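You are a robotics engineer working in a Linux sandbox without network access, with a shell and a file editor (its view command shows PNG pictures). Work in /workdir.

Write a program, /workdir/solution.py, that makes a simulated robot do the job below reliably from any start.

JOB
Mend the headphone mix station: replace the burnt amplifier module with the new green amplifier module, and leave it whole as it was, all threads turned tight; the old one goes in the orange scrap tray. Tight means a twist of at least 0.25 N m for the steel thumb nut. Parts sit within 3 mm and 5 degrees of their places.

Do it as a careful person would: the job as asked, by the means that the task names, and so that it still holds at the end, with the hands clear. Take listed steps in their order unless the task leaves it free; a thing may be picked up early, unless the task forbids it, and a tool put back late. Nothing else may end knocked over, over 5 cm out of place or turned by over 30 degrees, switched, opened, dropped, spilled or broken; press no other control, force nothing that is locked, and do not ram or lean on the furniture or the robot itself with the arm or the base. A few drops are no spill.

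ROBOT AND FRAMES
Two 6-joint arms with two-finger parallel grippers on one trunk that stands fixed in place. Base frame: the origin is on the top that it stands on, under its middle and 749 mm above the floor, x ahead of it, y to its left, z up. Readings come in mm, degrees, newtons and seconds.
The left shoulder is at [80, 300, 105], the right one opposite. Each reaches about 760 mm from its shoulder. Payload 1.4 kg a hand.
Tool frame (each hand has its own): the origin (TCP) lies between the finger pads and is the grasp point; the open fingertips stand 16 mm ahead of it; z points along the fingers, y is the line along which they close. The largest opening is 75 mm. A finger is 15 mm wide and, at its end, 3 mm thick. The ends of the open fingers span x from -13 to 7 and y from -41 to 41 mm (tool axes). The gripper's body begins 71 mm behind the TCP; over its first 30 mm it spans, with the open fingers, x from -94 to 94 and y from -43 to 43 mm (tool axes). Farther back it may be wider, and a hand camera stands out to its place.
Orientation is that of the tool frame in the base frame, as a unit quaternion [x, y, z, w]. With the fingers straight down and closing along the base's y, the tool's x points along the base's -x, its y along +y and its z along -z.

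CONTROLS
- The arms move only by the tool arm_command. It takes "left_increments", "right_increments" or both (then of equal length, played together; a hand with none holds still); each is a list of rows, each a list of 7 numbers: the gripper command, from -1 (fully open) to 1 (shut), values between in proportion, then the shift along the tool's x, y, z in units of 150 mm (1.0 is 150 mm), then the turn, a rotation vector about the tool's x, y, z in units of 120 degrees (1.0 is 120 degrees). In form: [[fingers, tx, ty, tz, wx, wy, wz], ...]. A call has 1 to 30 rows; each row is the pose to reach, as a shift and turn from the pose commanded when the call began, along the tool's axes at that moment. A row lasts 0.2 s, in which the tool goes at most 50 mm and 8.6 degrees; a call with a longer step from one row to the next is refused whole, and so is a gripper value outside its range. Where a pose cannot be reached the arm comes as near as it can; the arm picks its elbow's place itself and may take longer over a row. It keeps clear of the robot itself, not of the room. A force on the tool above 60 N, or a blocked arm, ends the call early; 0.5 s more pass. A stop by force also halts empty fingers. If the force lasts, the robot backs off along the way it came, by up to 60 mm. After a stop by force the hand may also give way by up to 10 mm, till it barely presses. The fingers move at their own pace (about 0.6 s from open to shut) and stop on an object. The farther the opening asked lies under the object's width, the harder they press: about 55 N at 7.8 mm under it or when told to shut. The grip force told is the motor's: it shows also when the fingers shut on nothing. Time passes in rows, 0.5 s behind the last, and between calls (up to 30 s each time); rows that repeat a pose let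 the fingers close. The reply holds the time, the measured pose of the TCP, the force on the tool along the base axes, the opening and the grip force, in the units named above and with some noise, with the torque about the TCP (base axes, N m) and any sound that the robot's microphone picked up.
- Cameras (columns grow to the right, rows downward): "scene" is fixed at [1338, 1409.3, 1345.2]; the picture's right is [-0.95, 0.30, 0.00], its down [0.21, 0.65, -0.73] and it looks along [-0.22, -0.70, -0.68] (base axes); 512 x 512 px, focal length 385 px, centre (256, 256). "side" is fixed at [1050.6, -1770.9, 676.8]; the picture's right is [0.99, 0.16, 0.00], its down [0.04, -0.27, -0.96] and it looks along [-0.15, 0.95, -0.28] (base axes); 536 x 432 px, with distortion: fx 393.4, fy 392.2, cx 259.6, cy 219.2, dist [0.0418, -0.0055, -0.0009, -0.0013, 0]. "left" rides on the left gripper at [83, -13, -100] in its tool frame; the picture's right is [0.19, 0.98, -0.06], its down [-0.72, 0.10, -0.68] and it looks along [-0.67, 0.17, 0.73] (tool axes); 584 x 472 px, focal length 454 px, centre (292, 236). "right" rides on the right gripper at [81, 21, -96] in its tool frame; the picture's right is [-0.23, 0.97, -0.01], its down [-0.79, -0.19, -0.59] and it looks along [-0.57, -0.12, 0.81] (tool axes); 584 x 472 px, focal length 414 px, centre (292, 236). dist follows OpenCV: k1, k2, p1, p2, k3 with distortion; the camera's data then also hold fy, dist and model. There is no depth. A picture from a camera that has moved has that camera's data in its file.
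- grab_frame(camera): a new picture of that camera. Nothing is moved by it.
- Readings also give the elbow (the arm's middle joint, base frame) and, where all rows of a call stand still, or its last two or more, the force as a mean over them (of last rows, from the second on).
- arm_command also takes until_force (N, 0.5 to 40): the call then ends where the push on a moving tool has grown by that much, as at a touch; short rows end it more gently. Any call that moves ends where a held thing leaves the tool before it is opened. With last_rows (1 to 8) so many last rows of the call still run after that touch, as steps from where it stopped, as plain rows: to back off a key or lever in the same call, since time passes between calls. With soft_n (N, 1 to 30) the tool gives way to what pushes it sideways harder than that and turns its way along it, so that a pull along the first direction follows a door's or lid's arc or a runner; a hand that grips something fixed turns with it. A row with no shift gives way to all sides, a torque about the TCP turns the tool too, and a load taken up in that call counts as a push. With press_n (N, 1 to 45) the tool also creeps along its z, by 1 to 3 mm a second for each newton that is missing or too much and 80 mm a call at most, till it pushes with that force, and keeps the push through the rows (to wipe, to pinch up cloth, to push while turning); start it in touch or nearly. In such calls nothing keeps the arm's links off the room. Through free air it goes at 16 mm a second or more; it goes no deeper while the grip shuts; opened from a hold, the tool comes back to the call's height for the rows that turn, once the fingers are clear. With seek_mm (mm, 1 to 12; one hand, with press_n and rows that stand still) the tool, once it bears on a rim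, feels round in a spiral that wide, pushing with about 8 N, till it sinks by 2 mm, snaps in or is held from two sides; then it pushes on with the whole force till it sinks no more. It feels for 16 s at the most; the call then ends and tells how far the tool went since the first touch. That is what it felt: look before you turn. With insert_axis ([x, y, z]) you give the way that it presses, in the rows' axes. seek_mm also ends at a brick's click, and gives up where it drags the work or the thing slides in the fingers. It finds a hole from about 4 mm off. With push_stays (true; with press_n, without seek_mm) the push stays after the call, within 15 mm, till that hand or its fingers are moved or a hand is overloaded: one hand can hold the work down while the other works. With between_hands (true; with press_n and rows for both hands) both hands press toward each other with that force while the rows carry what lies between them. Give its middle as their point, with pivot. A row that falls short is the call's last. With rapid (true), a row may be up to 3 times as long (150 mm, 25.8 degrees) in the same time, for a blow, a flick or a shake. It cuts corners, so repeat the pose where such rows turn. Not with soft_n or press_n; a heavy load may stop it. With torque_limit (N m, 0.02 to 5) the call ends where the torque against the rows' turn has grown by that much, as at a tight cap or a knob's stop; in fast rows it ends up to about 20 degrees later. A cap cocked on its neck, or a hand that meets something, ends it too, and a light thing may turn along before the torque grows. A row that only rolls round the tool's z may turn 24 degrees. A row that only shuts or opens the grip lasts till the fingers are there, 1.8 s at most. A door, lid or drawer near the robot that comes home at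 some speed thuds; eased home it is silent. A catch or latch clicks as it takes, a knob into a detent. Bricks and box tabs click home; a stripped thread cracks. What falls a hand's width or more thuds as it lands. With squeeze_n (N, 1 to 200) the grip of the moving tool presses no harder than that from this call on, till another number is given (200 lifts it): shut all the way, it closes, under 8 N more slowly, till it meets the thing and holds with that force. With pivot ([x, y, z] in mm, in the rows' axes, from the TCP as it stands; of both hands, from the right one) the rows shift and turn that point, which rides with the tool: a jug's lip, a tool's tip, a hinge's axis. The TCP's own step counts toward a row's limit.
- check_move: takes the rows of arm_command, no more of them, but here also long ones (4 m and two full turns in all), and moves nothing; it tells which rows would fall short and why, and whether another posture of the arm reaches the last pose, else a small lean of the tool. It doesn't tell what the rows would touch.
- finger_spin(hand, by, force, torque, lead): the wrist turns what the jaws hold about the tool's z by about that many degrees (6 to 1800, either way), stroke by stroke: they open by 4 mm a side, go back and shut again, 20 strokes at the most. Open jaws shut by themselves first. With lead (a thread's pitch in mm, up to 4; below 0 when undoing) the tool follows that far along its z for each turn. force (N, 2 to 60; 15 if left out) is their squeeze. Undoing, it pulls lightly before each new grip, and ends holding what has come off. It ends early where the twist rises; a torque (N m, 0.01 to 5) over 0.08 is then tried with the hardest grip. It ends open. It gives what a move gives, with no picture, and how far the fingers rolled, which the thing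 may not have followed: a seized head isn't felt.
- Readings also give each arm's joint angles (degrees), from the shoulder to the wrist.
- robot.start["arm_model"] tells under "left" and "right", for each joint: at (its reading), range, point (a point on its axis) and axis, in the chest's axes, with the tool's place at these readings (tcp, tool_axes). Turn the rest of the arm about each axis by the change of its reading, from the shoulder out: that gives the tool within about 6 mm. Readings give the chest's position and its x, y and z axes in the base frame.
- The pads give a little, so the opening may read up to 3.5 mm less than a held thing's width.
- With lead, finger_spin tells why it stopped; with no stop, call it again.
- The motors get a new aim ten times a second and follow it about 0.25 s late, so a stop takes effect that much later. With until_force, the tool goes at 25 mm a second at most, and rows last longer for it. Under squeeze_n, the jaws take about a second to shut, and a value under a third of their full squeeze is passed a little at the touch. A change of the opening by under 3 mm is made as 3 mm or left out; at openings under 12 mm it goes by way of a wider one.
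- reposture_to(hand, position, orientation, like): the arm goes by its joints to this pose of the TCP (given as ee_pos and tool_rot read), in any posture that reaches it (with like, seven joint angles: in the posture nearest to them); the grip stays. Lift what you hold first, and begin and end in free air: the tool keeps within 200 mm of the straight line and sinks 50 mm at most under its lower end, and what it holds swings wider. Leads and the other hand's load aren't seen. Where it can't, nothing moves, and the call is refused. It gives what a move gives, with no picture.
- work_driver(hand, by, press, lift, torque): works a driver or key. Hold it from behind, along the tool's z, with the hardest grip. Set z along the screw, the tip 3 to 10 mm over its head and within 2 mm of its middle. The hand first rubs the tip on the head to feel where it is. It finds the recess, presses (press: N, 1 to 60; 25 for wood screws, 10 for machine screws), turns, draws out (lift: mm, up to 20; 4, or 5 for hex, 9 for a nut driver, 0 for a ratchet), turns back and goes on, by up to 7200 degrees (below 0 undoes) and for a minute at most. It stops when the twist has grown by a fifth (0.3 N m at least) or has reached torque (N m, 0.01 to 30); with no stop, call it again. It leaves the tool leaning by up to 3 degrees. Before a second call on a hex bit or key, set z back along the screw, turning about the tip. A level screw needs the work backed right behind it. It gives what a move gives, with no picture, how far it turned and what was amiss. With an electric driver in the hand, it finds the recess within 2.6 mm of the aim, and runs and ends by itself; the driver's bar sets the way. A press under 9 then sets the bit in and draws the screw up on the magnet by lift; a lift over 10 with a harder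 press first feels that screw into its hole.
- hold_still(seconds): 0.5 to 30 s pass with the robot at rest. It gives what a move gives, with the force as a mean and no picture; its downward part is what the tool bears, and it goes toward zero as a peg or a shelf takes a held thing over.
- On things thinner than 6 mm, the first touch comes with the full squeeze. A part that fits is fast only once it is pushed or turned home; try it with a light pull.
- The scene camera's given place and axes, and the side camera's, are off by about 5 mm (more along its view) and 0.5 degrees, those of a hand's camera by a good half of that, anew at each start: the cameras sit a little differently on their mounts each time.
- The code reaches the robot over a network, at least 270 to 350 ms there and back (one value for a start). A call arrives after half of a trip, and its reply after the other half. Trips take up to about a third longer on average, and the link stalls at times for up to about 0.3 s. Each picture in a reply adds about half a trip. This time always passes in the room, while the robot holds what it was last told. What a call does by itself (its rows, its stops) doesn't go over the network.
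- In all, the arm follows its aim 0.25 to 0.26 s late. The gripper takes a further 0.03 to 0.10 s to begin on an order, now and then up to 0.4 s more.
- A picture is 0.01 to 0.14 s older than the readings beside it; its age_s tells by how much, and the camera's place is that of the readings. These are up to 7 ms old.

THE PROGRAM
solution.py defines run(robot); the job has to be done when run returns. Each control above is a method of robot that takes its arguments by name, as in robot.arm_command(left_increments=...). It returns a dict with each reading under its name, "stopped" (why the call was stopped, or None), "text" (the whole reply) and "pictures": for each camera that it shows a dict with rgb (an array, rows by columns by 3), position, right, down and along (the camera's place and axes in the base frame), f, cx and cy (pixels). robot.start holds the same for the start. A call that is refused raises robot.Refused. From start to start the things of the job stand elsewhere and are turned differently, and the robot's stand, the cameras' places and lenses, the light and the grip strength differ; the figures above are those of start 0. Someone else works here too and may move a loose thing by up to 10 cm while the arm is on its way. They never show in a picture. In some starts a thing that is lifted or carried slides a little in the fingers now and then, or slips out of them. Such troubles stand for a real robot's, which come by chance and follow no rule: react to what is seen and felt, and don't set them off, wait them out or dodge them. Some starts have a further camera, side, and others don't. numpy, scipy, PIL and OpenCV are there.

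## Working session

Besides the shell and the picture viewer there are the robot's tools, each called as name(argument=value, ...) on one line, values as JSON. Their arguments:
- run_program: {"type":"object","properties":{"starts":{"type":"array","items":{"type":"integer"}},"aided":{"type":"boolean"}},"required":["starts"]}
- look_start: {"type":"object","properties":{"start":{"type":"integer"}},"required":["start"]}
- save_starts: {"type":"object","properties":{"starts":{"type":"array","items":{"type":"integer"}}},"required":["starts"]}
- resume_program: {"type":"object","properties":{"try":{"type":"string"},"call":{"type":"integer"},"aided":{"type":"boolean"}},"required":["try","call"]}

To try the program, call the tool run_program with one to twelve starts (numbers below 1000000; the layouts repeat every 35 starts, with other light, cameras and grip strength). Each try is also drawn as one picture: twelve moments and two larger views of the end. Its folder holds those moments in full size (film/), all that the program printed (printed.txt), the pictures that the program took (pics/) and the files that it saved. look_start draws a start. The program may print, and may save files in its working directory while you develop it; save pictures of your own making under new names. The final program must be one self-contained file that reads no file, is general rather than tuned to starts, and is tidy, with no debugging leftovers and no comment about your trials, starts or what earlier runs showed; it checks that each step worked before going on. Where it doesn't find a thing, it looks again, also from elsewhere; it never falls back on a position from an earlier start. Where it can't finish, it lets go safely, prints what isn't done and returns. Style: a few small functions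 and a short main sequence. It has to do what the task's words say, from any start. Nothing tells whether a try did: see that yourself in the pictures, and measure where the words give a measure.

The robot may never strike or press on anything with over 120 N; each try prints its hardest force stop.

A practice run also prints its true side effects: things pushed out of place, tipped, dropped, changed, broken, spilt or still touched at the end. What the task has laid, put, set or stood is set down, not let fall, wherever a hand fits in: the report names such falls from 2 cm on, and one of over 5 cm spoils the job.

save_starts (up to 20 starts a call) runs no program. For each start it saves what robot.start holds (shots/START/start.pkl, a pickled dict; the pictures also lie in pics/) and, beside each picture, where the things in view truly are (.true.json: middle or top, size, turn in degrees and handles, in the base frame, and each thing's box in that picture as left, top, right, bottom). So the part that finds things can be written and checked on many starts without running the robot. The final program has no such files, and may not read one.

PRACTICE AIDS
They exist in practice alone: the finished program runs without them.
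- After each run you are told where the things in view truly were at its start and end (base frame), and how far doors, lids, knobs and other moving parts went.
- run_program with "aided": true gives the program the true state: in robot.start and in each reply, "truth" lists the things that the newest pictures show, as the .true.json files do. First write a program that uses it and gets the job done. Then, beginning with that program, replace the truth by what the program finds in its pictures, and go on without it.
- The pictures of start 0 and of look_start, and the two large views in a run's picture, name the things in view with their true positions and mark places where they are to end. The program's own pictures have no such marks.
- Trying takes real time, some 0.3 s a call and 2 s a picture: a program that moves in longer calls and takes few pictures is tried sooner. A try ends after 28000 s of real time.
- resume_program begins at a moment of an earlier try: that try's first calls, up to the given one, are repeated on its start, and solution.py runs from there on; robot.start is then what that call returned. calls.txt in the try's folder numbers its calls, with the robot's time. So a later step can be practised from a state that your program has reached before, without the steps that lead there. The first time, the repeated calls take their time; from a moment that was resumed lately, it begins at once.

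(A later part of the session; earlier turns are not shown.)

```bash
cd /workdir && cat src/g_seeing.py src/h_planning.py devrun.py tracer.py
```

```text
# ------------------------------------------------------------------ finding things

WITHIN_REACH = np.array([(x, y, 0) for x in range(0, 520, 40) for y in range(-660, 661, 40)
                         if (x > 100 or abs(y) > 420) and np.hypot(x - 60, abs(y) - 300) < (540 if abs(y) < 420 else 390)])
STATION_HEIGHTS = PLATE_TOP + np.arange(-40, 41, 20)  # as an arm sees them before it is calibrated


def best_of(matches):
    return max(matches, key=lambda match: match.worth, default=Match(None))


def best_slide(view, part, guesses, reach):
    return max((view.slide(part.edges, T, reach) for T in guesses), key=lambda found: found[0])[1]


def viewpoint(bench, arm, points, wanted, distance, others):
    """A posture, clear of the other arm's, from which the camera shows much that is wanted, and how well it shows each point."""
    q = bench.random.uniform((-130, -45, 35, 0, -55, -110), (130, 60, 160, 82, 55, 110), (30000, 6))
    tools = bench.calibration.tool(arm.side, q)
    cameras = tools @ arm.mount
    ok = (cameras[:, 2, 2] < -.62) & (cameras[:, 2, 3] < 1.25 * distance) & (tools[:, 2, 3] > bench.table + 55)
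    ok = np.flatnonzero(ok & (gap_to_boxes(tools[:, None, :3, 3], 55, bench.boxes()) > 0))[:3000]
    q, cameras = q[ok], cameras[ok]
    rays = np.float32(points) - np.float32(cameras[:, None, :3, 3])
    view = arm.view(arm.robot.start["pictures"][arm.side])
    room = cv2.distanceTransform(np.pad(1 - view.covered[1:-1, 1:-1], 1), cv2.DIST_L2, 3)
    in_view = np.clip(sample(room, view.pixel(rays @ np.float32(cameras[:, :3, :3]))) / 30 - .5, 0, 1)
    shown = in_view * (rays[..., 2] < -.6 * norm(rays)) * np.minimum(distance / norm(rays), 1) ** 4
    merit = shown @ wanted / (1 + np.abs(q - arm.q).max(1) / 400)
    for batch in np.array_split(np.argsort(-merit), 50):
        for k in batch[np.min([bench.gap(arm, q[batch], other=other) for other in others], 0) > 35]:
            return merit[k], arm, q[k], shown[k]
    return 0, arm, arm.q, 0


def look_around(bench, points, count, distance, arms=(), wanted=1.0):
    """Takes pictures, each from where it shows most of the points that are still unseen."""
    wanted = wanted * np.ones(len(points))
    for _ in range(count):
        options = [viewpoint(bench, arm, points, wanted, distance, [REST[arm.other.side]]) for arm in arms or bench.arms]
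        _, arm, q, shown = max(options, key=lambda option: option[0])
        wanted *= 1 - .85 * shown
        with contextlib.suppress(OutOfReach):
            bench.rest(arm.other)
            bench.travel(arm, q)
        yield arm, arm.look()


def refit(view, part, T, spins=(0,)):
    """Fits a loose part near T, trying it spun about its own axis; a small part has to show its colour, too."""
    sigma = [10, 10, 10, part.slant, part.slant, 10] if tilt_of(T) < 10 else [10] * 6
    match = view.fit(part.edges, T, sigma, (8, 5, 4, 3, 3))
    match = best_of([match] + [view.fit(part.edges, match.T @ turn(2, spin), sigma, (4, 3, 3)) for spin in spins])
    middle, radius = part.patch
    colour = view.colour_at(apply(match.T, middle + grid(*[(-.45, 0, .45)] * 3).T * radius))
    return match if len(part.corners) > 16 or part.weight or likeness(colour, part.colour) > .3 else Match(T)


def detect(bench, view, part, heights=(4,), region=True):
    """The best match for a part that lies at one of these heights over the table, in a region of the chart."""
    middle, radius = part.patch
    others = [apply(bench.where(other), other.patch[0]) for other in bench.standing()
              if other is not part and other in bench.small and part in bench.small]
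    matches = []
    for height in heights:
        for place in view.patches(part.colour, radius, bench.table + height + middle[2], 1 + 3 // len(heights), region):
            reach = .8 * radius * view.f / norm(place - view.camera[:3, 3]) + 6
            for lie in part.lies:
                guesses = level(*place, np.arange(0, 360, 10)) @ lie @ inv(shift(*middle))
                matches.append(refit(view, part, best_slide(view, part, guesses, reach)))
    matches = [match for match in matches if all(norm(apply(match.T, middle) - other) > 18 for other in others)]
    matches.sort(key=lambda match: match.worth)
    return best_of(refit(view, part, match.T, part.spins) for match in matches[-5:])


def locate(bench, view, part):
    """Looks for a loose part, first where it should lie; tells whether it was found."""
    guesses = [] if part.T is None else [shift(*k * (view.camera - part.T)[:3, 3]) @ part.T for k in (0, -.08, .08)]
    match = best_of(refit(view, part, view.slide(part.edges, T, 45)[1], part.spins) for T in guesses)
    if match.share < .8 or tilt_of(match.T) > 30:
        match = best_of([match, detect(bench, view, part, [4], bench.top),
                         detect(bench, view, part, [PLATE_TOP + BOARD * (not bench.plate.seated)], bench.footprint(bench.case))])
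    if match.worth > 1.3:
        part.T = match.T
    return match.worth > 1.3


def confirm(bench, part):
    return part.T is not None and any(locate(bench, view, part) for _, view in look_around(bench, apply(part.T, part.corners), 2, 190))


def find(bench, part):
    """Looks at a loose part from near by; if it is not where it was, searches around there and then farther off."""
    points = WITHIN_REACH + (0, 0, bench.table)
    wanted = 1 if part.T is None else .01 + np.exp(-norm((points - part.T[:3, 3])[:, :2]) / 50)
    views = look_around(bench, points, 16, 330, wanted=wanted)
    if not confirm(bench, part) and not any(locate(bench, view, part) and confirm(bench, part) for _, view in views):
        raise Trouble(f"the {part.name} is nowhere to be seen")


def sight(bench, arm, view):
    """Finds the station in a picture, which refines its pose and the arm's calibration; gives the match or None."""
    top = bench.plate if bench.plate.seated else bench.case
    for reach, depths, rolls in ((21, [0], [0]), (120, (-15, 0, 15), (-5, 0, 5)), (0, [], [])):
        if reach:
            T = best_slide(view, top, view.camera @ level(0, 0, *grid(depths, rolls)) @ inv(view.camera) @ bench.station, reach)
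        elif (T := detect(bench, view, top, STATION_HEIGHTS).T) is None:
            break
        match = view.fit(top.edges, T, [10, 10, 10, 5, 5, 5], (12, 8, 6, 4, 3, 3))
        if match.share > .55 and match.count > 60:
            bench.calibration.update(arm.side, arm.q, match)
            return match


def check_hand(arm, view, fresh=False):
    """Sees how the held part sits in the fingers, and assumes no more slip than the picture calls for."""
    if not arm.holds:
        raise Trouble(f"the {arm.part.name} is not in the fingers")
    expected, (depths, angles) = arm.tool @ inv(arm.grasp), grid((-6, 0, 6, 12), range(-16, 17, 8))
    slid = best_slide(view, arm.part, arm.tool @ shift(z=depths) @ turn(1, angles) @ inv(arm.grasp), 30)
    options = [(expected, [.01] * 6), (expected, [1.5, 1, .8, 1.5, 1.5, 3]), (slid, [9, 3, 9, 6, 12, 18])][fresh:]
    matches = [view.fit(arm.part.edges, T, sigma, (6, 4, 3, 3), expected, arm.grasp) for T, sigma in options]
    match = next(match for match in matches if match.share >= max(other.share for other in matches) - .07)
    if match.worth > 1:
        arm.grasp = inv(match.T) @ arm.tool
    view.cover(apply(arm.tool @ inv(arm.grasp), arm.part.corners))
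    return match


def seat_error(bench, arm, part):
    """How high over its place a mounted part is seen, and how far turned."""
    for _, view in itertools.chain([(arm, arm.look())], look_around(bench, apply(bench.where(part), part.corners), 3, 190, [arm])):
        if station := sight(bench, arm, view):
            seat = station.T @ part.home
            match = best_of(view.fit(part.edges, T, [.15, .15, 9, .3, .3, 20], (5, 4, 3, 3), seat)
                            for T in seat @ level(0, 0, *grid(np.arange(0, part.entry, 2), (-10, 0, 10))))
            if match.worth > 1:
                return log6(inv(seat) @ match.T)[[2, 5]]
    bench.lose(part)
    raise Trouble(f"the {part.name} is not in its place")


def find_station(bench):
    """Looks from several sides until the station is seen."""
    points = WITHIN_REACH + (0, 0, bench.table + PLATE_TOP)
    wanted = np.exp(-norm(points - bench.station[:3, 3]) / 50)
    if not any(sight(bench, arm, view) for arm, view in look_around(bench, points, 8, 300, wanted=wanted)):
        raise Trouble("the station is nowhere to be seen")


def chart_table(bench, arm, views):
    """Notes where the pictures of one camera show the bare, green table."""
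    colours, seen = map(np.array, zip(*[view.chart(bench.table) for view in views]))
    hues = colours[..., 1:]
    near = seen & (norm(CHART - bench.station[:3, 3]) < 320)
    arm.table_hue = np.median(hues[near & (hues[..., 0] < np.median(hues[near][:, 0]))], 0)
    bare = np.uint8(seen & (norm((hues - arm.table_hue) * (1, .6)) < .13))
    bench.bare |= np.any([cv2.morphologyEx(mask, cv2.MORPH_OPEN, np.ones((5, 5))) for mask in bare], 0)
    bench.top = cv2.morphologyEx(np.uint8(bench.bare), cv2.MORPH_CLOSE, np.ones((91, 91)), borderValue=0) | bench.bare


def survey(bench):
    """Finds the station, calibrates both arms on it, and finds the tray, the new module and the bare table."""
    shots, match = {arm: [(arm.q, arm.look())] for arm in bench.arms}, Match(None)
    for count, (arm, view) in enumerate(look_around(bench, WITHIN_REACH, 24, 480)):
        shots[arm].append((arm.q, view))
        if match.worth < 4:
            match = best_of([match, detect(bench, view, bench.plate, STATION_HEIGHTS)])
        if count > 9 and match.worth > 1:
            break
    else:
        raise Trouble("the station is nowhere to be seen")
    bench.calibration.restart_station(match.T)
    for arm in bench.arms:
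        arm.find_camera([view for _, view in shots[arm]])
    for distance, wanted in ((330, 1), (200, 3)):
        for arm in bench.arms:
            views = look_around(bench, apply(bench.station, grid(range(-90, 91, 30), (-40, 0, 40), [0]).T), wanted + 4, distance, [arm])
            if len(list(itertools.islice((view for _, view in views if sight(bench, arm, view)), wanted))) < wanted:
                raise Trouble(f"the {arm.side} camera does not find the station")
        bench.explored = True
    for arm in bench.arms:
        for q, view in shots[arm]:
            view.camera = bench.calibration.tool(arm.side, q) @ arm.mount
        chart_table(bench, arm, [view for _, view in shots[arm]])
    for part in (bench.tray, bench.new):
        part.T = best_of(detect(bench, view, part, region=bench.top) for arm in bench.arms for _, view in shots[arm]).T
        find(bench, part)


# ------------------------------------------------------------------ planning

WEIGHT, HOLD, PULL = 13, 26, 28  # of the station, the push that holds it down, and the hardest pull
FINGERTIPS = (0, 0, TIP)
DIRECT = 200  # the merit of a grasp that need not be changed on the way
PLACES = np.random.default_rng(0).uniform((0, -660, 0), (520, 660, 360), (9000, 3)).T
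SPARSE = np.r_[0:2 * len(FINGER):3, -29:0]  # enough of an arm's spheres to keep two hands apart


def goals(bench, part):
    """The poses in which a loose part may end."""
    if part is bench.old:
        return bench.tray.T @ level(0, 0, Tray.floor, range(0, 360, 30))
    return bench.station @ part.home @ turn(2, range(0, 360, 30) if part in bench.nuts else [0])


def fitness(bench, arm, part, grasps, lenience=0):
    """How well the arm brings the part to its goal with each of these grasps; 0 if not at all."""
    ease = np.mean([bench.ease(arm, part, T, grasps, lenience).clip(0) for T in goals(bench, part)], 0)
    return ease * np.clip(1 - tilt_of(grasps @ DOWN) / (part.lean + 2 * lenience), 0, 1)


def pick_merits(bench, arm, part, T, fit):
    """Merits of the grasps on a part at T: over DIRECT for those that serve at its goal, 0 for those out of reach."""
    grasps = part.grasps()
    ease = bench.ease(arm, part, T, grasps).clip(0) * np.clip(1 - ((T @ grasps)[:, 2, 1] / .45) ** 2, 0, 1)
    return (ease > 0) * (ease + np.where(fit > 0, DIRECT + 4 * np.minimum(ease, fit), 150 - tilt_of(grasps @ DOWN)))


def room_in(mask):
    return CELL * cv2.distanceTransform(np.pad(np.uint8(mask)[1:-1, 1:-1], 1), cv2.DIST_L2, 5)


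def spots(bench, arm, part, grasp, lie):
    """Poses on the bare table in which the arm can set the part down, the best first."""
    taken = np.any([bench.footprint(other) for other in bench.standing() + [bench.case] if other is not part], 0)
    room = room_in(bench.bare & ~taken & ~(bench.reserved & (part is not bench.plate)))
    poses = level(*PLACES[:2], bench.table - apply(lie, part.corners)[:, 2].min(), PLACES[2]) @ lie
    points = grid(*[np.linspace(low, high, int((high - low) / 25) + 2) for low, high in zip(*part.solids[0])][:2], [0], [1])
    clear = sample(room, (np.swapaxes(poses @ points, 1, 2)[..., :2] - CHART[0, 0, :2]) / CELL).min(1)
    inland = sample(room_in(bench.top | (CHART[..., 0] < 150)), (poses[None, :, :2, 3] - CHART[0, 0, :2]) / CELL)[0]
    way = np.abs(arm.joints(poses @ grasp) - arm.joints(bench.where(part) @ grasp)) @ (.08, .05, .05, .05, .05, .03)
    merit = np.minimum(clear, 40) / 4 + np.minimum(inland, 160) / 12 - np.nan_to_num(way, nan=99)
    ease = np.zeros(len(poses))
    if (clear > 22).any():
        ease[clear > 22] = bench.ease(arm, part, poses[clear > 22], grasp, 2 * (arm.part is part))
    return poses[ease > 0][np.argsort(-(merit + ease)[ease > 0])]


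def plan_spot(bench, arm, part, grasp):
    """Where to set a part down, upright or else on its side, so that it is best taken up again; and the merit of that."""
    fits, best = {hand: fitness(bench, hand, part, part.grasps()) for hand in bench.arms}, (None, 0)
    for tilt in (0, 90, -90)[:len(part.lies)]:
        poses = spots(bench, arm, part, grasp, exp6(np.r_[ANY, tilt * grasp[:3, 1]]))
        for T in (poses[k * k] for k in range(30) if k * k < len(poses)):
            merit = max(pick_merits(bench, hand, part, T, fits[hand]).max() for hand in bench.arms)
            if merit > DIRECT + 3.5 * max(fit.max() for fit in fits.values()):
                return T, merit
            best = max(best, (T, merit), key=lambda option: option[1])
    return best


def plan_pick(bench, part):
    """The arm and grasp that bring a loose part to its goal, or else to a better spot on the way."""
    grasps = part.grasps()
    options = [(merit + bench.random.normal(0, 2 * bench.caution), merit, arm, grasp) for arm in bench.arms for merit, grasp
               in zip(pick_merits(bench, arm, part, part.T, fitness(bench, arm, part, grasps)), grasps) if merit]
    for _, merit, arm, grasp in sorted(options, key=lambda option: -option[0])[:12]:
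        if merit > DIRECT or plan_spot(bench, arm, part, grasp)[1] > merit:
            return arm, grasp
    part.astray = True
    raise Trouble(f"no hand can take the {part.name}")


def plan_lift(bench):
    """The arm and grasp that lift the faceplate, and where they lay it down."""
    plate, grasps = bench.plate, bench.plate.grasps()
    options = [(fit, arm, grasp) for arm in bench.arms for fit, grasp in zip(fitness(bench, arm, plate, grasps), grasps) if fit]
    for _, arm, grasp in sorted(options, key=lambda option: -option[0]):
        T, merit = plan_spot(bench, arm, plate, grasp)
        if merit > DIRECT:
            return arm, grasp, T
    raise Trouble("there is no room for the faceplate")


def plan_turning(bench, nut, arms):
    """The arm that turns a nut farthest in one stroke, the two ends of that stroke, and the yaws at which it can come down."""
    options, yaws = [], np.arange(0, 720, 5)
    for arm in arms:
        turning, rising = (bench.ease(arm, nut, bench.station @ nut.home, nut.grasp(yaws, 0), rise=rise) for rise in (14, nut.hover))
        for k in range(72):
            span = np.arange(k, k + np.argmin(np.r_[turning[k:k + 43] > 0, 0]))
            if len(span) > 6 and rising[span].max() > 0:
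                options.append((len(span) + turning[span].min() / 10, arm, *yaws[span[[0, -1]]], yaws[span[rising[span] > 0]]))
    if not options:
        raise Trouble(f"no hand can turn the {nut.name}")
    return max(options, key=lambda option: option[0])[1:]


def rate_pulls(bench, arm, part, plans):
    """Merits, grasps and holding poses for plans: yaw and pitch of the grasp, then place and angles of the other hand."""
    (yaw, pitch, x, y, swing, lean, roll), holder = plans.T, arm.other
    grasps = part.grasp(yaw - wrap(yaw, part.yaws[1]), pitch)
    holds = level(x, y, TIP + BOARD * (not bench.plate.seated), swing) @ shift(z=-TIP) @ turn(1, -lean) @ level(0, 0, TIP, roll) @ DOWN
    holds[:, 2, 3] += 6.5 * np.abs(holds[:, 2, 0])
    pulling = [arm.joints(shift(z=rise) @ bench.where(part) @ grasps) for rise in (0, part.hover)]
    holding = [holder.joints(shift(z=rise) @ bench.station @ holds) for rise in (6, 32)]
    bend = holder.bend(HOLD, holding[0], FINGERTIPS)
    pulling, holding = np.array(pulling + [pulling[0] + arm.bend(-PULL, pulling[0], ANY, True)]), np.array(holding + [holding[0] + bend])
    real, commanded = ([(centres[..., SPARSE, :], radii[SPARSE]) for centres, radii in (
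        spheres(arm, pulling, part.width, true), spheres(holder, holding, 0, true))] for true in (True, False))
    apart = [gap_to_spheres(a[i], a_radii, b[j], b_radii) - guard for ((a, a_radii), (b, b_radii)), guard, pairs in (
        (real, 0, ((0, 0), (0, 1), (1, 0), (1, 1))), (commanded, 6 + bench.caution, ((0, 2), (1, 2), (2, 2)))) for i, j in pairs]
    apart += [gap_to_itself(*balls).min(0) + 2 - bench.caution for balls in commanded]
    bearable = [(WEIGHT * edge + HOLD * (edge - s * at)) / (edge - s * part.home[k, 3])
                for k, (edge, at) in enumerate(((105, x), (60, y))) for s in (-1, 1)]
    clear = np.min([bench.gap(holder, holding[0], 0), 100 - np.abs(x), 55 - np.abs(y)], 0)
    wants = [(np.min(apart, 0), 10, 32), (np.min(bearable, 0), 12, 24), (clear, 0, 5), (-np.abs(bend).max(1), -36, -15),
             (np.minimum(slack(pulling), slack(holding)).min(0), 1, 8), (-np.abs(pitch), -110, 0),
             (bench.gap(arm, pulling[0], part.opening, part), -1, 3)]
    merit = 1 - sum(np.clip((ample - value) / (ample - least), 0, None) ** 2 for value, least, ample in wants)
    return np.nan_to_num(merit, nan=-1e9), grasps, holds


def plan_pull(bench, part):
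    """The arm and grasp that pull a part off, and where on the station the other hand holds it down."""
    options, spread = [], np.array([180, 30, 100, 55, 180, 45, 180])
    for arm in sorted(bench.arms, key=lambda arm: norm(SHOULDER[arm.side] - bench.where(part)[:3, 3])):
        plans = bench.random.uniform(-spread, spread, (1500, 7))
        for step in np.geomspace(.3, .02, 14):
            best = plans[np.argsort(-rate_pulls(bench, arm, part, plans)[0])[:40]]
            plans = np.vstack([best, bench.random.normal(np.tile(best, (9, 1)), step * spread)])
        options.append([arm] + [value[0] for value in rate_pulls(bench, arm, part, plans[:1])])
        if options[-1][1] > .96:
            break
    arm, merit, grasp, hold = max(options, key=lambda option: option[1])
    if merit < -.5:
        raise Trouble(f"the hands cannot pull the {part.name} off")
    return arm, grasp, hold


"runs the job's steps with logging and a checkpoint before each"
from devlib import *
import tracer
def go(robot,ck=None,first=0,last=99,tries=True,only=None):
    b=bload(ck,robot) if ck else Bench(Rec(robot))
    if ck:
        for a in b.arms:a.note(robot.start);a.robot.start=dict(robot.start,pictures=b.pics)
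    else:b.pics={k:robot.start['pictures'][k] for k in SHOULDER}
    tracer.install(b)
    for k,(text,step,*args) in enumerate(sol.steps(b)):
        if first<=k<=last and (only is None or k in only):
            log(f'== {k} {text}');bsave(f'ck{k:02d}.pkl',b)
            try:sol.attempt(b,step,*args) if tries else step(b,*args)
            except Trouble as e:print('FAILED',k,text,e);bsave('ckfail.pkl',b);return b
    bsave('ckend.pkl',b);return b
"wraps the program's functions with logging and checkpoints (development only)"
from devlib import *
B=[None];depth=[0]
def fmt(x):
    if isinstance(x,Part):return x.name
    if isinstance(x,Arm):return x.side
    if isinstance(x,dict):return ''
    if isinstance(x,Match):return 'M%.2f/%d %s'%(x.share,x.count,P(x.T))
    if isinstance(x,np.ndarray):return P(x) if x.shape==(4,4) else str(x) if x.size<7 else ''
    if isinstance(x,(tuple,list)):return ' '.join(map(fmt,x[:6]))
    if isinstance(x,(float,np.floating)):return '%.2f'%x
    return '' if isinstance(x,(Bench,View)) or x is None else str(x)[:30]
def wrapf(owner,name,enter=False,after=None):
    f=getattr(owner,name,None)
    if f is None:return
    def g(*a,**k):
        r=B[0].arms[0].robot;t0=time.process_time()
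        if enter:log(' '*depth[0]+f'{r.count} t{r.t:.0f} > {name}',fmt(a))
        depth[0]+=1
        try:out=f(*a,**k)
        except Trouble as e:log(' '*depth[0]+f'{r.count} x {name}: {e}');raise
        finally:depth[0]-=1
        dt=time.process_time()-t0
        if not enter or out is not None or after:log(' '*depth[0]+f'{r.count} {name}',fmt(a),'=',fmt(out),after(*a) if after else '',f'cpu{dt:.0f}' if dt>2 else '')
        return out
    setattr(owner,name,g)
def held(arm):
    b=B[0]
    return f'F{arm.force} w{arm.width} '+(f'seat{log6(inv(b.station@arm.part.home)@arm.tool@inv(arm.grasp))}' if arm.part else P(inv(b.station)@arm.tool@DOWN))
def install(b):
    B[0]=b;look=Arm.look
    def lk(a):
        v=look(a);pic=dict(f=v.f,cx=v.picture['cx'],cy=v.picture['cy'],rgb=cv2.imencode('.jpg',v.rgb,[cv2.IMWRITE_JPEG_QUALITY,95,cv2.IMWRITE_JPEG_SAMPLING_FACTOR,cv2.IMWRITE_JPEG_SAMPLING_FACTOR_444])[1])
        pickle.dump(dict(pic=pic,cam=v.camera,tool=a.tool,q=a.q,side=a.side,width=a.width,S=b.station,grasp=a.grasp,held=a.part and a.part.name,parts={p.name:(p.seated,b.where(p)) for p in b.parts}),open(f'view_{a.robot.count:04d}.pkl','wb'));return v
    Arm.look=lk;up=Calibration.update
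    def upd(c,side,q,m):
        d=log6(inv(c.station)@m.T);S=c.station;up(c,side,q,m);log(' '*depth[0]+f'{b.arms[0].robot.count} sight {side} {m.share:.2f}/{m.count} {d} moved {log6(inv(S)@c.station)[[0,1,5]]}')
    Calibration.update=upd
    for n in('survey','find','find_station','pick_up','set_down','pull_off','unscrew','lift_plate','push_home','screw_on','lay_plate','recover','park','hold_down','tighten','inspect','take','enter','fetch','scrap','let_go'):wrapf(sol,n,True)
    for n in('plan_pull','plan_pick','plan_spot','plan_turning','seat_error','plan_lift'):wrapf(sol,n)
    wrapf(sol,'locate',after=lambda b,v,p:P(p.T));wrapf(Arm,'push',after=lambda a,*_:held(a))
    wrapf(sol,'check_hand',after=lambda a,*_:f'{log6(a.grasp@DOWN)} w{a.width}');wrapf(sol,'touch_down',after=lambda b,a,*_:held(a));wrapf(Arm,'trim',after=lambda a,T,*_:f'{log6(inv(T)@a.tool@inv(a.grasp))}');wrapf(sol,'post_watcher',True);wrapf(sol,'stroke',after=lambda b,a,*_:held(a)+f' j6 {a.command[5]-a.q[5]:.2f}')
    send=Arm.send;JL=open('joints.txt','w')
    def sd(a,postures,*r,**k):
        q0,c0=a.q,a.command;goal=sys._getframe(1).f_locals.get('points');name=sys._getframe(2).f_code.co_name+'/'+sys._getframe(1).f_code.co_name
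        try:return send(a,postures,*r,**k)
        finally:print(a.robot.count,a.side,name,len(postures),*np.r_[q0,c0,a.q if goal is None else goal[-1],a.command,a.q,a.lag.T.ravel(),a.force].round(3),file=JL,flush=True)
    Arm.send=sd
```

resume_program(try="042_start3", call=534)

```text
start 3: the program ran to its end; ended at 1156 s after 36 calls; force stops 0; side effects: mix nut0 is still touched; picture: runs/043_start3/film.png
truly, at the start (base frame, mm): mix station case middle [295.0, -134.0, 23.0], turned 121.0 degrees; mix station faceplate middle [295.0, -134.0, 45.0], turned 121.0 degrees; green amplifier module middle [396.0, 252.0, 15.0], turned -133.0 degrees; steel thumb nut middle [310.0, -225.0, 44.0], turned 121.0 degrees; steel thumb nut middle [221.0, -78.0, 44.0], turned 121.0 degrees; red level knob middle [366.0, -189.0, 49.0], turned 121.0 degrees; yellow level knob middle [344.0, -153.0, 49.0], turned 121.0 degrees; green level knob middle [322.0, -117.0, 49.0], turned 121.0 degrees; blue level knob middle [300.0, -81.0, 49.0], turned 121.0 degrees; white level knob middle [278.0, -45.0, 49.0], turned 121.0 degrees; orange scrap tray top [256.0, 215.0, 7.0], turned 105.0 degrees; grey spares board middle [305.0, 215.0, 2.0], turned 86.0 degrees; orange scrap tray middle [256.0, 215.0, 14.0], turned 105.0 degrees; blue album cassette middle [277.0, -209.0, -269.0], turned 178.0 degrees; black stylus scale middle [326.0, 219.0, -293.0], turned 95.0 degrees; pink polishing cloth middle [101.0, -588.0, 12.0], its own corners [[109.0, -700.0, -5.0], [93.0, -606.0, -6.0], [12.0, -528.0, -6.0], [199.0, -575.0, -6.0]], 32% lying open
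truly, at the end (base frame, mm): mix station case middle [293.0, -134.0, 23.0], turned 119.0 degrees; mix station faceplate middle [297.0, -138.0, 59.0], turned 119.0 degrees; green amplifier module middle [272.0, -146.0, 19.0], turned 120.0 degrees; steel thumb nut middle [313.0, -236.0, 67.0], turned 83.0 degrees; red level knob middle [162.0, 26.0, 5.0], turned 179.0 degrees; blue level knob middle [188.0, 85.0, 5.0], turned 159.0 degrees; white level knob middle [164.0, -150.0, 5.0], turned 104.0 degrees; burnt amplifier module middle [256.0, 216.0, 19.0], turned 136.0 degrees; orange scrap tray top [257.0, 215.0, 7.0], turned 105.0 degrees; orange scrap tray middle [257.0, 215.0, 14.0], turned 105.0 degrees; grey spares board middle [305.0, 215.0, 2.0], turned 86.0 degrees; yellow kids t-shirt middle [48.0, 534.0, 25.0], its own corners (two of the hem, then the upper outer ends) [[128.0, 538.0, -5.0], [55.0, 530.0, -5.0], [1.0, 634.0, -5.0], [102.0, 457.0, -5.0]], the middle of its top edge [-35.0, 558.0, -2.0], 20% lying open; blue album cassette middle [277.0, -209.0, -269.0], turned 178.0 degrees; silver record weight middle [321.0, -116.0, -285.0], turned 92.0 degrees; white tape board middle [178.0, -273.0, -309.0], turned 89.0 degrees; pink polishing cloth middle [101.0, -588.0, 12.0], its own corners [[109.0, -700.0, -5.0], [93.0, -606.0, -6.0], [12.0, -528.0, -6.0], [199.0, -575.0, -6.0]], 32% lying open
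```

```bash
cd /workdir && cat runs/043_start3/log.txt | cut -c1-220; cat runs/043_start3/printed.txt; tail -40 runs/043_start3/calls.txt | cut -c1-200
```

```text
534 t0 > fetch  left thumb nut
 534 t0 > pick_up  left thumb nut
  534 plan_pick  left thumb nut = right (0.0 0.0 20.5 y0.0 t180.0)  
  534 t0 > take  right left thumb nut (0.0 0.0 20.5 y0.0 t180.0)
   538 locate   left thumb nut = True (283.8 84.5 -1.6 y150.2 t0.3) 
   542 locate   left thumb nut = True (286.3 83.7 -1.6 y150.3 t0.4) 
   547 check_hand right  = M0.92/36 (286.9 85.3 -1.1 y150.5 t1.1) [ 0.51 -0.27 22.78  0.28  0.21 -0.36] w24.1 
  549 check_hand right  = M0.97/38 (285.9 85.1 17.4 y150.6 t0.6) [ 0.51 -0.27 22.78  0.28  0.21 -0.36] w24.1 
 549 pick_up  left thumb nut = right  
549 fetch  left thumb nut = right  
549 plan_turning  left thumb nut right = right 150 360   
 551 check_hand right  = M0.95/37 (304.3 -238.0 65.0 y117.1 t0.6) [ 0.51 -0.27 22.78  0.28  0.22 -0.  ] w24.0 
 551 sight right 0.97/237 [-6.55 -2.35 14.84 -7.17  0.16  0.12] moved [-6.64 18.86  0.05]
 558 check_hand right  = M0.97/38 (292.1 -252.5 50.6 y117.5 t1.4) [ 0.51 -0.27 22.78  0.28  0.22 -0.  ] w24.0 
 558 sight right 0.98/236 [ 1.12 -8.18  2.57 -3.48  0.02 -0.2 ] moved [ 1.4  -0.59  0.1 ]
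 561 check_hand right  = M0.97/38 (293.2 -250.6 52.0 y117.1 t1.8) [ 0.51 -0.27 22.78  0.28  0.22 -0.  ] w24.0 
 561 sight right 0.97/235 [ 0.18 -3.03  0.6  -2.21 -0.19 -0.27] moved [-0.07  0.93  0.07]
 562 trim right (290.5 -251.8 45.4 y117.3 t0.0) 0.31 = True [-0.04 -2.13  4.95 -1.1   0.11 -0.08] 
 563 check_hand right  = M0.97/38 (292.4 -250.9 50.4 y117.2 t1.1) [ 0.51 -0.27 22.78  0.28  0.22 -0.  ] w24.0 
 563 sight right 0.97/231 [ 0.53 -1.66 -0.59 -1.41 -0.2  -0.19] moved [0.19 0.09 0.07]
 563 trim right (290.5 -251.7 45.3 y117.4 t0.0) 0.33 = False [-0.3  -0.75  5.36 -0.66  0.14 -0.11] 
564 touch_down  right 0 = (290.5 -251.7 38.4 y117.4 t0.0) F[0.6 0.2 0.1] w24.0 seat[-0.17  1.6   4.59  1.35 -0.12 -0.21] 
565 push right 3 [ 25.31  -8.15 123.62  59.68   0.19 -90.4 ] =  F[1.9 1.4 3.1] w24.0 seat[ 4.14  4.83  0.38  2.3  -1.44 -0.25] 
566 sight right 0.98/220 [ 0.44 -1.63  1.96 -1.24 -0.56 -0.27] moved [-0.41  0.69 -0.16]
F[1.9 1.4 3.1] w24.0 seat[ 3.78  6.09 -0.9   2.97 -1.18 -0.1 ]
567 stroke  right left thumb nut 360 150 10 =  F[1.2 0.4 0.3] w24.0 seat[ -0.45  -4.67   2.82  -0.18   1.4  150.5 ] j6 0.92 
568 sight right 0.91/125 [ 6.79 -6.73  3.65 -3.16 -1.8  -0.44] moved [ 6.86 -1.09  0.08]
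F[1.2 0.4 0.3] w24.0 seat[ -6.84   1.6    1.95   0.29  -0.43 150.41]
569 push right -4 [  3.54  -9.56 125.29  57.65  -1.02  97.31] =  F[-1.6  0.9 -2. ] w24.0 seat[ -8.08   0.29   6.47   0.54   0.72 150.59] 
570 push right -7 [  3.54  -9.56 125.29  57.65  -1.02  97.31] =  F[ 2.6  2.2 -1.3] w24.0 seat[ -9.44  -2.47  11.1    0.54   1.56 150.49] 
came off
531 1093.6 s arm_command
532 1094.7 s arm_command
533 1096.1 s arm_command
534 1098.2 s arm_command
535 1099.9 s arm_command
536 1104.5 s arm_command
537 1107.9 s arm_command
538 1108.2 s grab_frame
539 1109.9 s arm_command
540 1111.6 s arm_command
541 1113.0 s arm_command
542 1113.3 s grab_frame
543 1114.8 s arm_command
544 1116.1 s arm_command
545 1117.3 s arm_command
546 1119.3 s arm_command
547 1119.7 s grab_frame
548 1121.7 s arm_command
549 1122.0 s grab_frame
550 1128.0 s arm_command
551 1128.4 s grab_frame
552 1131.1 s arm_command
553 1132.4 s arm_command
554 1133.7 s arm_command
555 1135.0 s arm_command
556 1136.2 s arm_command
557 1137.5 s arm_command
558 1137.8 s grab_frame
559 1139.7 s arm_command
560 1140.9 s arm_command
561 1141.2 s grab_frame
562 1142.8 s arm_command
563 1143.2 s grab_frame
564 1145.8 s arm_command
565 1146.9 s arm_command
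566 1147.2 s grab_frame
567 1153.2 s arm_command
568 1153.5 s grab_frame
569 1155.0 s arm_command
570 1156.1 s arm_command
```

View /workdir/runs/043_start3/film.png

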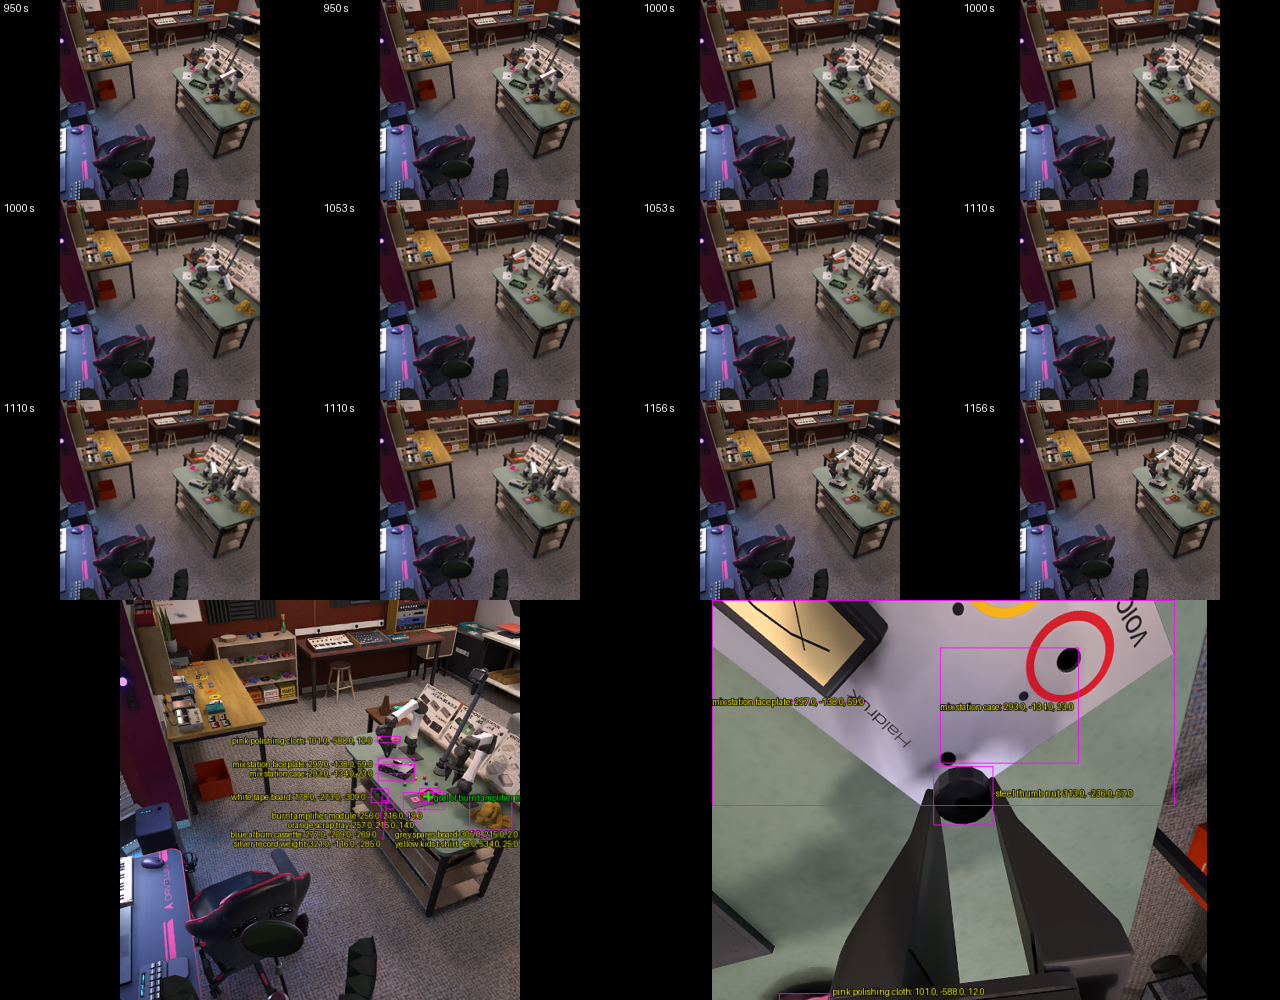

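```bash
cd /workdir && cat src/a_geometry.py | sed -n 1,137p; cat src/d_calibration.py; cat devlib.py | head -40
```

```text
"""Replaces the amplifier module of the headphone mix station.

The hand cameras match edge models of the parts; the same sightings calibrate
both arms.  Units are mm, degrees and newtons, and poses are 4 x 4 matrices.
"""
import contextlib
import functools
import itertools

import cv2
import numpy as np
from scipy.spatial.transform import Rotation

# ------------------------------------------------------------------ poses


def pose(rotation=np.eye(3), position=(0, 0, 0)):
    T = np.eye(4)
    T[:3, :3], T[:3, 3] = rotation, position
    return T


def shift(x=0.0, y=0.0, z=0.0):
    """Translation; takes arrays as well."""
    T = np.zeros(np.broadcast(x, y, z).shape + (4, 4)) + np.eye(4)
    T[..., 0, 3], T[..., 1, 3], T[..., 2, 3] = x, y, z
    return T


def turn(axis, degrees):
    """Rotation about x, y or z (0, 1, 2); takes an array of angles as well."""
    a = np.radians(degrees)
    i, j = (axis + 1) % 3, (axis + 2) % 3
    T = np.zeros(np.shape(a) + (4, 4)) + np.eye(4)
    T[..., i, i] = T[..., j, j] = np.cos(a)
    T[..., j, i], T[..., i, j] = np.sin(a), -np.sin(a)
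    return T


def level(x, y, z, yaw):
    return shift(x, y, z) @ turn(2, yaw)


def yaw_of(T):
    return np.degrees(np.arctan2(T[1, 0] - T[0, 1], T[0, 0] + T[1, 1]))


def tilt_of(T):
    return np.degrees(np.arccos(np.clip(T[..., 2, 2], -1, 1)))


def wrap(degrees, period=360):
    return (degrees + period / 2) % period - period / 2


def inv(T):
    return pose(T[:3, :3].T, -T[:3, :3].T @ T[:3, 3])


def apply(T, points):
    return np.asarray(points, float) @ T[:3, :3].T + T[:3, 3]


def exp6(x):
    """Pose from a shift and a rotation vector."""
    return pose(cv2.Rodrigues(np.radians(np.asarray(x[3:], float)))[0], x[:3])


def log6(T):
    return np.r_[T[:3, 3], np.degrees(Rotation.from_matrix(T[:3, :3]).as_rotvec())]


def norm(v):
    return np.linalg.norm(v, axis=-1)


def grid(*axes):
    return np.array(list(itertools.product(*axes)), float).T


SAME, DOWN = np.eye(4), turn(1, 180)

# ------------------------------------------------------------------ the arms' geometry

SHOULDER = {"left": np.array([60., 300, 105]), "right": np.array([60., -300, 105])}
LINKS = [(0, 0, 0), (20, 0, 0), (0, 0, 264), (-60, 0, 245), (0, 0, 74), (0, 0, 0)]
AXES = [2, 1, 1, 1, 0, 2]
WRIST_TO_TOOL = shift(44, 0, 166.27)
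LOWER = np.array([-148, -88, 2, -88, -88, -118.])
UPPER = np.array([148, 118, 175, 88, 88, 118.])
STIFFNESS = np.array([80, 80, 80, 10, 10, 10.])  # N m per radian
TIP, PAD = 15.8, (0, 0, 11)  # the fingertips and the middle of a grip, ahead of the TCP


def frames(side, q):
    """The six link frames and the tool's frame, for one posture or many."""
    T, out = shift(*SHOULDER[side]), []
    for k, (link, axis) in enumerate(zip(LINKS, AXES)):
        T = T @ shift(*link) @ turn(axis, q[..., k])
        out.append(T)
    return out + [T @ WRIST_TO_TOOL]


def forward(side, q):
    return frames(side, q)[-1]


def inverse(side, T):
    """Joint angles for one tool pose or many; NaN where it is out of reach."""
    x, y, z = np.moveaxis((T @ inv(WRIST_TO_TOOL))[..., :3, 3] - SHOULDER[side], -1, 0)
    swing = np.degrees(np.arctan2(y, x))
    R = turn(2, -swing) @ T
    pitch = np.arctan2(R[..., 0, 2], R[..., 2, 2]) % (2 * np.pi)
    r, z = np.hypot(x, y) - 20 - 74 * np.sin(pitch), z - 74 * np.cos(pitch)
    upper, fore = 264, np.hypot(60, 245)
    with np.errstate(invalid="ignore"):
        bend = np.arccos((r * r + z * z - upper ** 2 - fore ** 2) / (2 * upper * fore))
    lift = np.arctan2(r, z) - np.arctan2(fore * np.sin(bend), upper + fore * np.cos(bend))
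    elbow = bend + np.arctan2(60, 245)
    return np.degrees(np.stack([np.radians(swing), lift, elbow, pitch - lift - elbow,
                                -np.arcsin(R[..., 1, 2].clip(-1, 1)), np.arctan2(R[..., 1, 0], R[..., 1, 1])], -1))


def slack(q):
    """Degrees left to the nearest joint limit or to a stretched elbow."""
    room = np.minimum(q - LOWER, UPPER - q)
    room[..., 2] -= 28
    return np.nan_to_num(room.min(-1), nan=-99)


def jacobian(side, q, point=(0, 0, 0)):
    """Metres that a point of the tool moves per radian of each joint, for one posture or many."""
    *links, tool = frames(side, q)
    at = (tool @ np.r_[point, 1])[..., :3]
    return np.stack([np.cross(T[..., :3, axis], at - T[..., :3, 3]) for T, axis in zip(links, AXES)], -2) / 1000


# ------------------------------------------------------------------ calibration


class Calibration:
    """Kalman filter over each arm's joint offsets, play and tool error, and the station's pose."""

    ARM_SIGMA = np.r_[1.5, 1.2, 1.5, 2.5, 2, 2.5, [.14] * 6, .8, .6, .8, .3, .3, .6]
    PLACE = {"left": np.arange(18), "right": np.arange(18, 36)}

    def __init__(self):
        self.x = np.zeros(40)
        self.P = np.diag(np.r_[self.ARM_SIGMA, self.ARM_SIGMA, [30.] * 4] ** 2)

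    def tool(self, side, q, x=None):
        """The tool's true pose at these joint readings."""
        x = (self.x if x is None else x)[self.PLACE[side]]
        return forward(side, q + x[:6] + x[6:12]) @ exp6(x[12:])

    def joints(self, side, T):
        """The joint readings at which the tool truly has this pose."""
        x = self.x[self.PLACE[side]]
        return inverse(side, T @ inv(exp6(x[12:]))) - x[:6] - x[6:12]

    @property
    def station(self):
        return level(*self.x[36:])

    def restart_station(self, T):
        """Forgets where the station was; it stands near T."""
        self.x[36:] = *T[:3, 3], yaw_of(T)
        self.P[36:, 36:] += np.eye(4) * 30 ** 2

    def moved(self, side, travel):
        """Joints that turn lose what was known of their play, and the offsets drift with the posture."""
        offsets, play = self.PLACE[side][:6], self.PLACE[side][6:12]
        keep = np.ones(40)
        keep[play] = .5 * np.exp(-np.abs(travel) / 20) + .5 * np.exp(-np.abs(travel) / 1)
        self.x, self.P = self.x * keep, self.P * np.outer(keep, keep)
        self.P[play, play] += (1 - keep[play] ** 2) * self.ARM_SIGMA[6:12] ** 2
        self.P[offsets, offsets] += 1e-4 * np.abs(travel)

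    def update(self, side, q, match):
        """Takes in a sighting of the station."""
        in_tool = inv(self.tool(side, q)) @ match.T
        self.moved(side, np.full(6, .3))

        def miss(x):
            return log6(inv(self.tool(side, q, x) @ in_tool) @ level(*x[36:]))
        noise = np.linalg.inv(match.information) + np.diag(np.square([.1, .1, .15, .08, .08, .06]))
        self.P[36:, 36:] += np.diag(np.square([.15, .15, 0, .04]))
        x, H = self.x, np.zeros((6, 40))
        for first in (True, False):
            error = miss(x)
            for k in np.r_[self.PLACE[side], 36:40]:
                H[:, k] = (miss(x + .01 * np.eye(40)[k]) - error) / .01
            if first and error @ np.linalg.solve(H @ self.P @ H.T + noise, error) > 25:
                self.P[36:, 36:] += np.diag(np.square([norm(error[:2]), norm(error[:2]), 0, error[5]]))
            gain = self.P @ H.T @ np.linalg.inv(H @ self.P @ H.T + noise)
            x = self.x - gain @ (error + H @ (self.x - x))
        self.x, self.P = x, self.P - gain @ H @ self.P
        self.P = (self.P + self.P.T) / 2


import sys;sys.path.insert(0,'/workdir')
import sol
from sol import *
import pickle,os,time,functools
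from dev import loadrec
np.set_printoptions(suppress=True,precision=2,linewidth=220)
LOG=None
def log(*a):
    global LOG
    if LOG is None: LOG=open('log.txt','w')
    print(*a,file=LOG,flush=True)
class Rec:
    def __init__(s,robot,count=0):
        s.count=count;s._r=robot;s.start=robot.start;s.Refused=robot.Refused;s.t=0
    def __getattr__(s,n):
        f=getattr(s._r,n)
        def g(**k):
            r=f(**k);s.count+=1;s.t=r.get('t',s.t)
            odd=[l for l in r['text'].split('\n') if not l.startswith(('left_','right_','chest','t:','stops so','stopped in')) and 'joints allow' not in l] if n!='grab_frame' else []
            if n!='grab_frame' and r['stopped']:odd.append(r['stopped'])
            if odd:log('   !',s.count,[l[:260] for l in odd])
            return r
        return g
class NoRobot: count=0
def bsave(fn,b):
    r=b.arms[0].robot
    for a in b.arms:a.robot=None
    b.count=r.count;pickle.dump(b,open(fn,'wb'))
    for a in b.arms:a.robot=r
def bload(fn,robot=None):
    b=pickle.load(open(fn,'rb'));robot=Rec(robot,b.count) if robot else NoRobot()
    for a in b.arms:a.robot=robot
    return b
def P(T): return '(%.1f %.1f %.1f y%.1f t%.1f)'%(*T[:3,3],yaw_of(T),tilt_of(T)) if T is not None else '-'
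def getviews(fn):
    out=[]
    for tag,side,pic,cam,tool,w in pickle.load(open(fn,'rb')):
        v=View(pic,cam);v.tag,v.side,v.tool,v.width=tag,side,tool,w
        for h in finger_hulls(w):v.cover(apply(tool,h))
        out.append(v)
```

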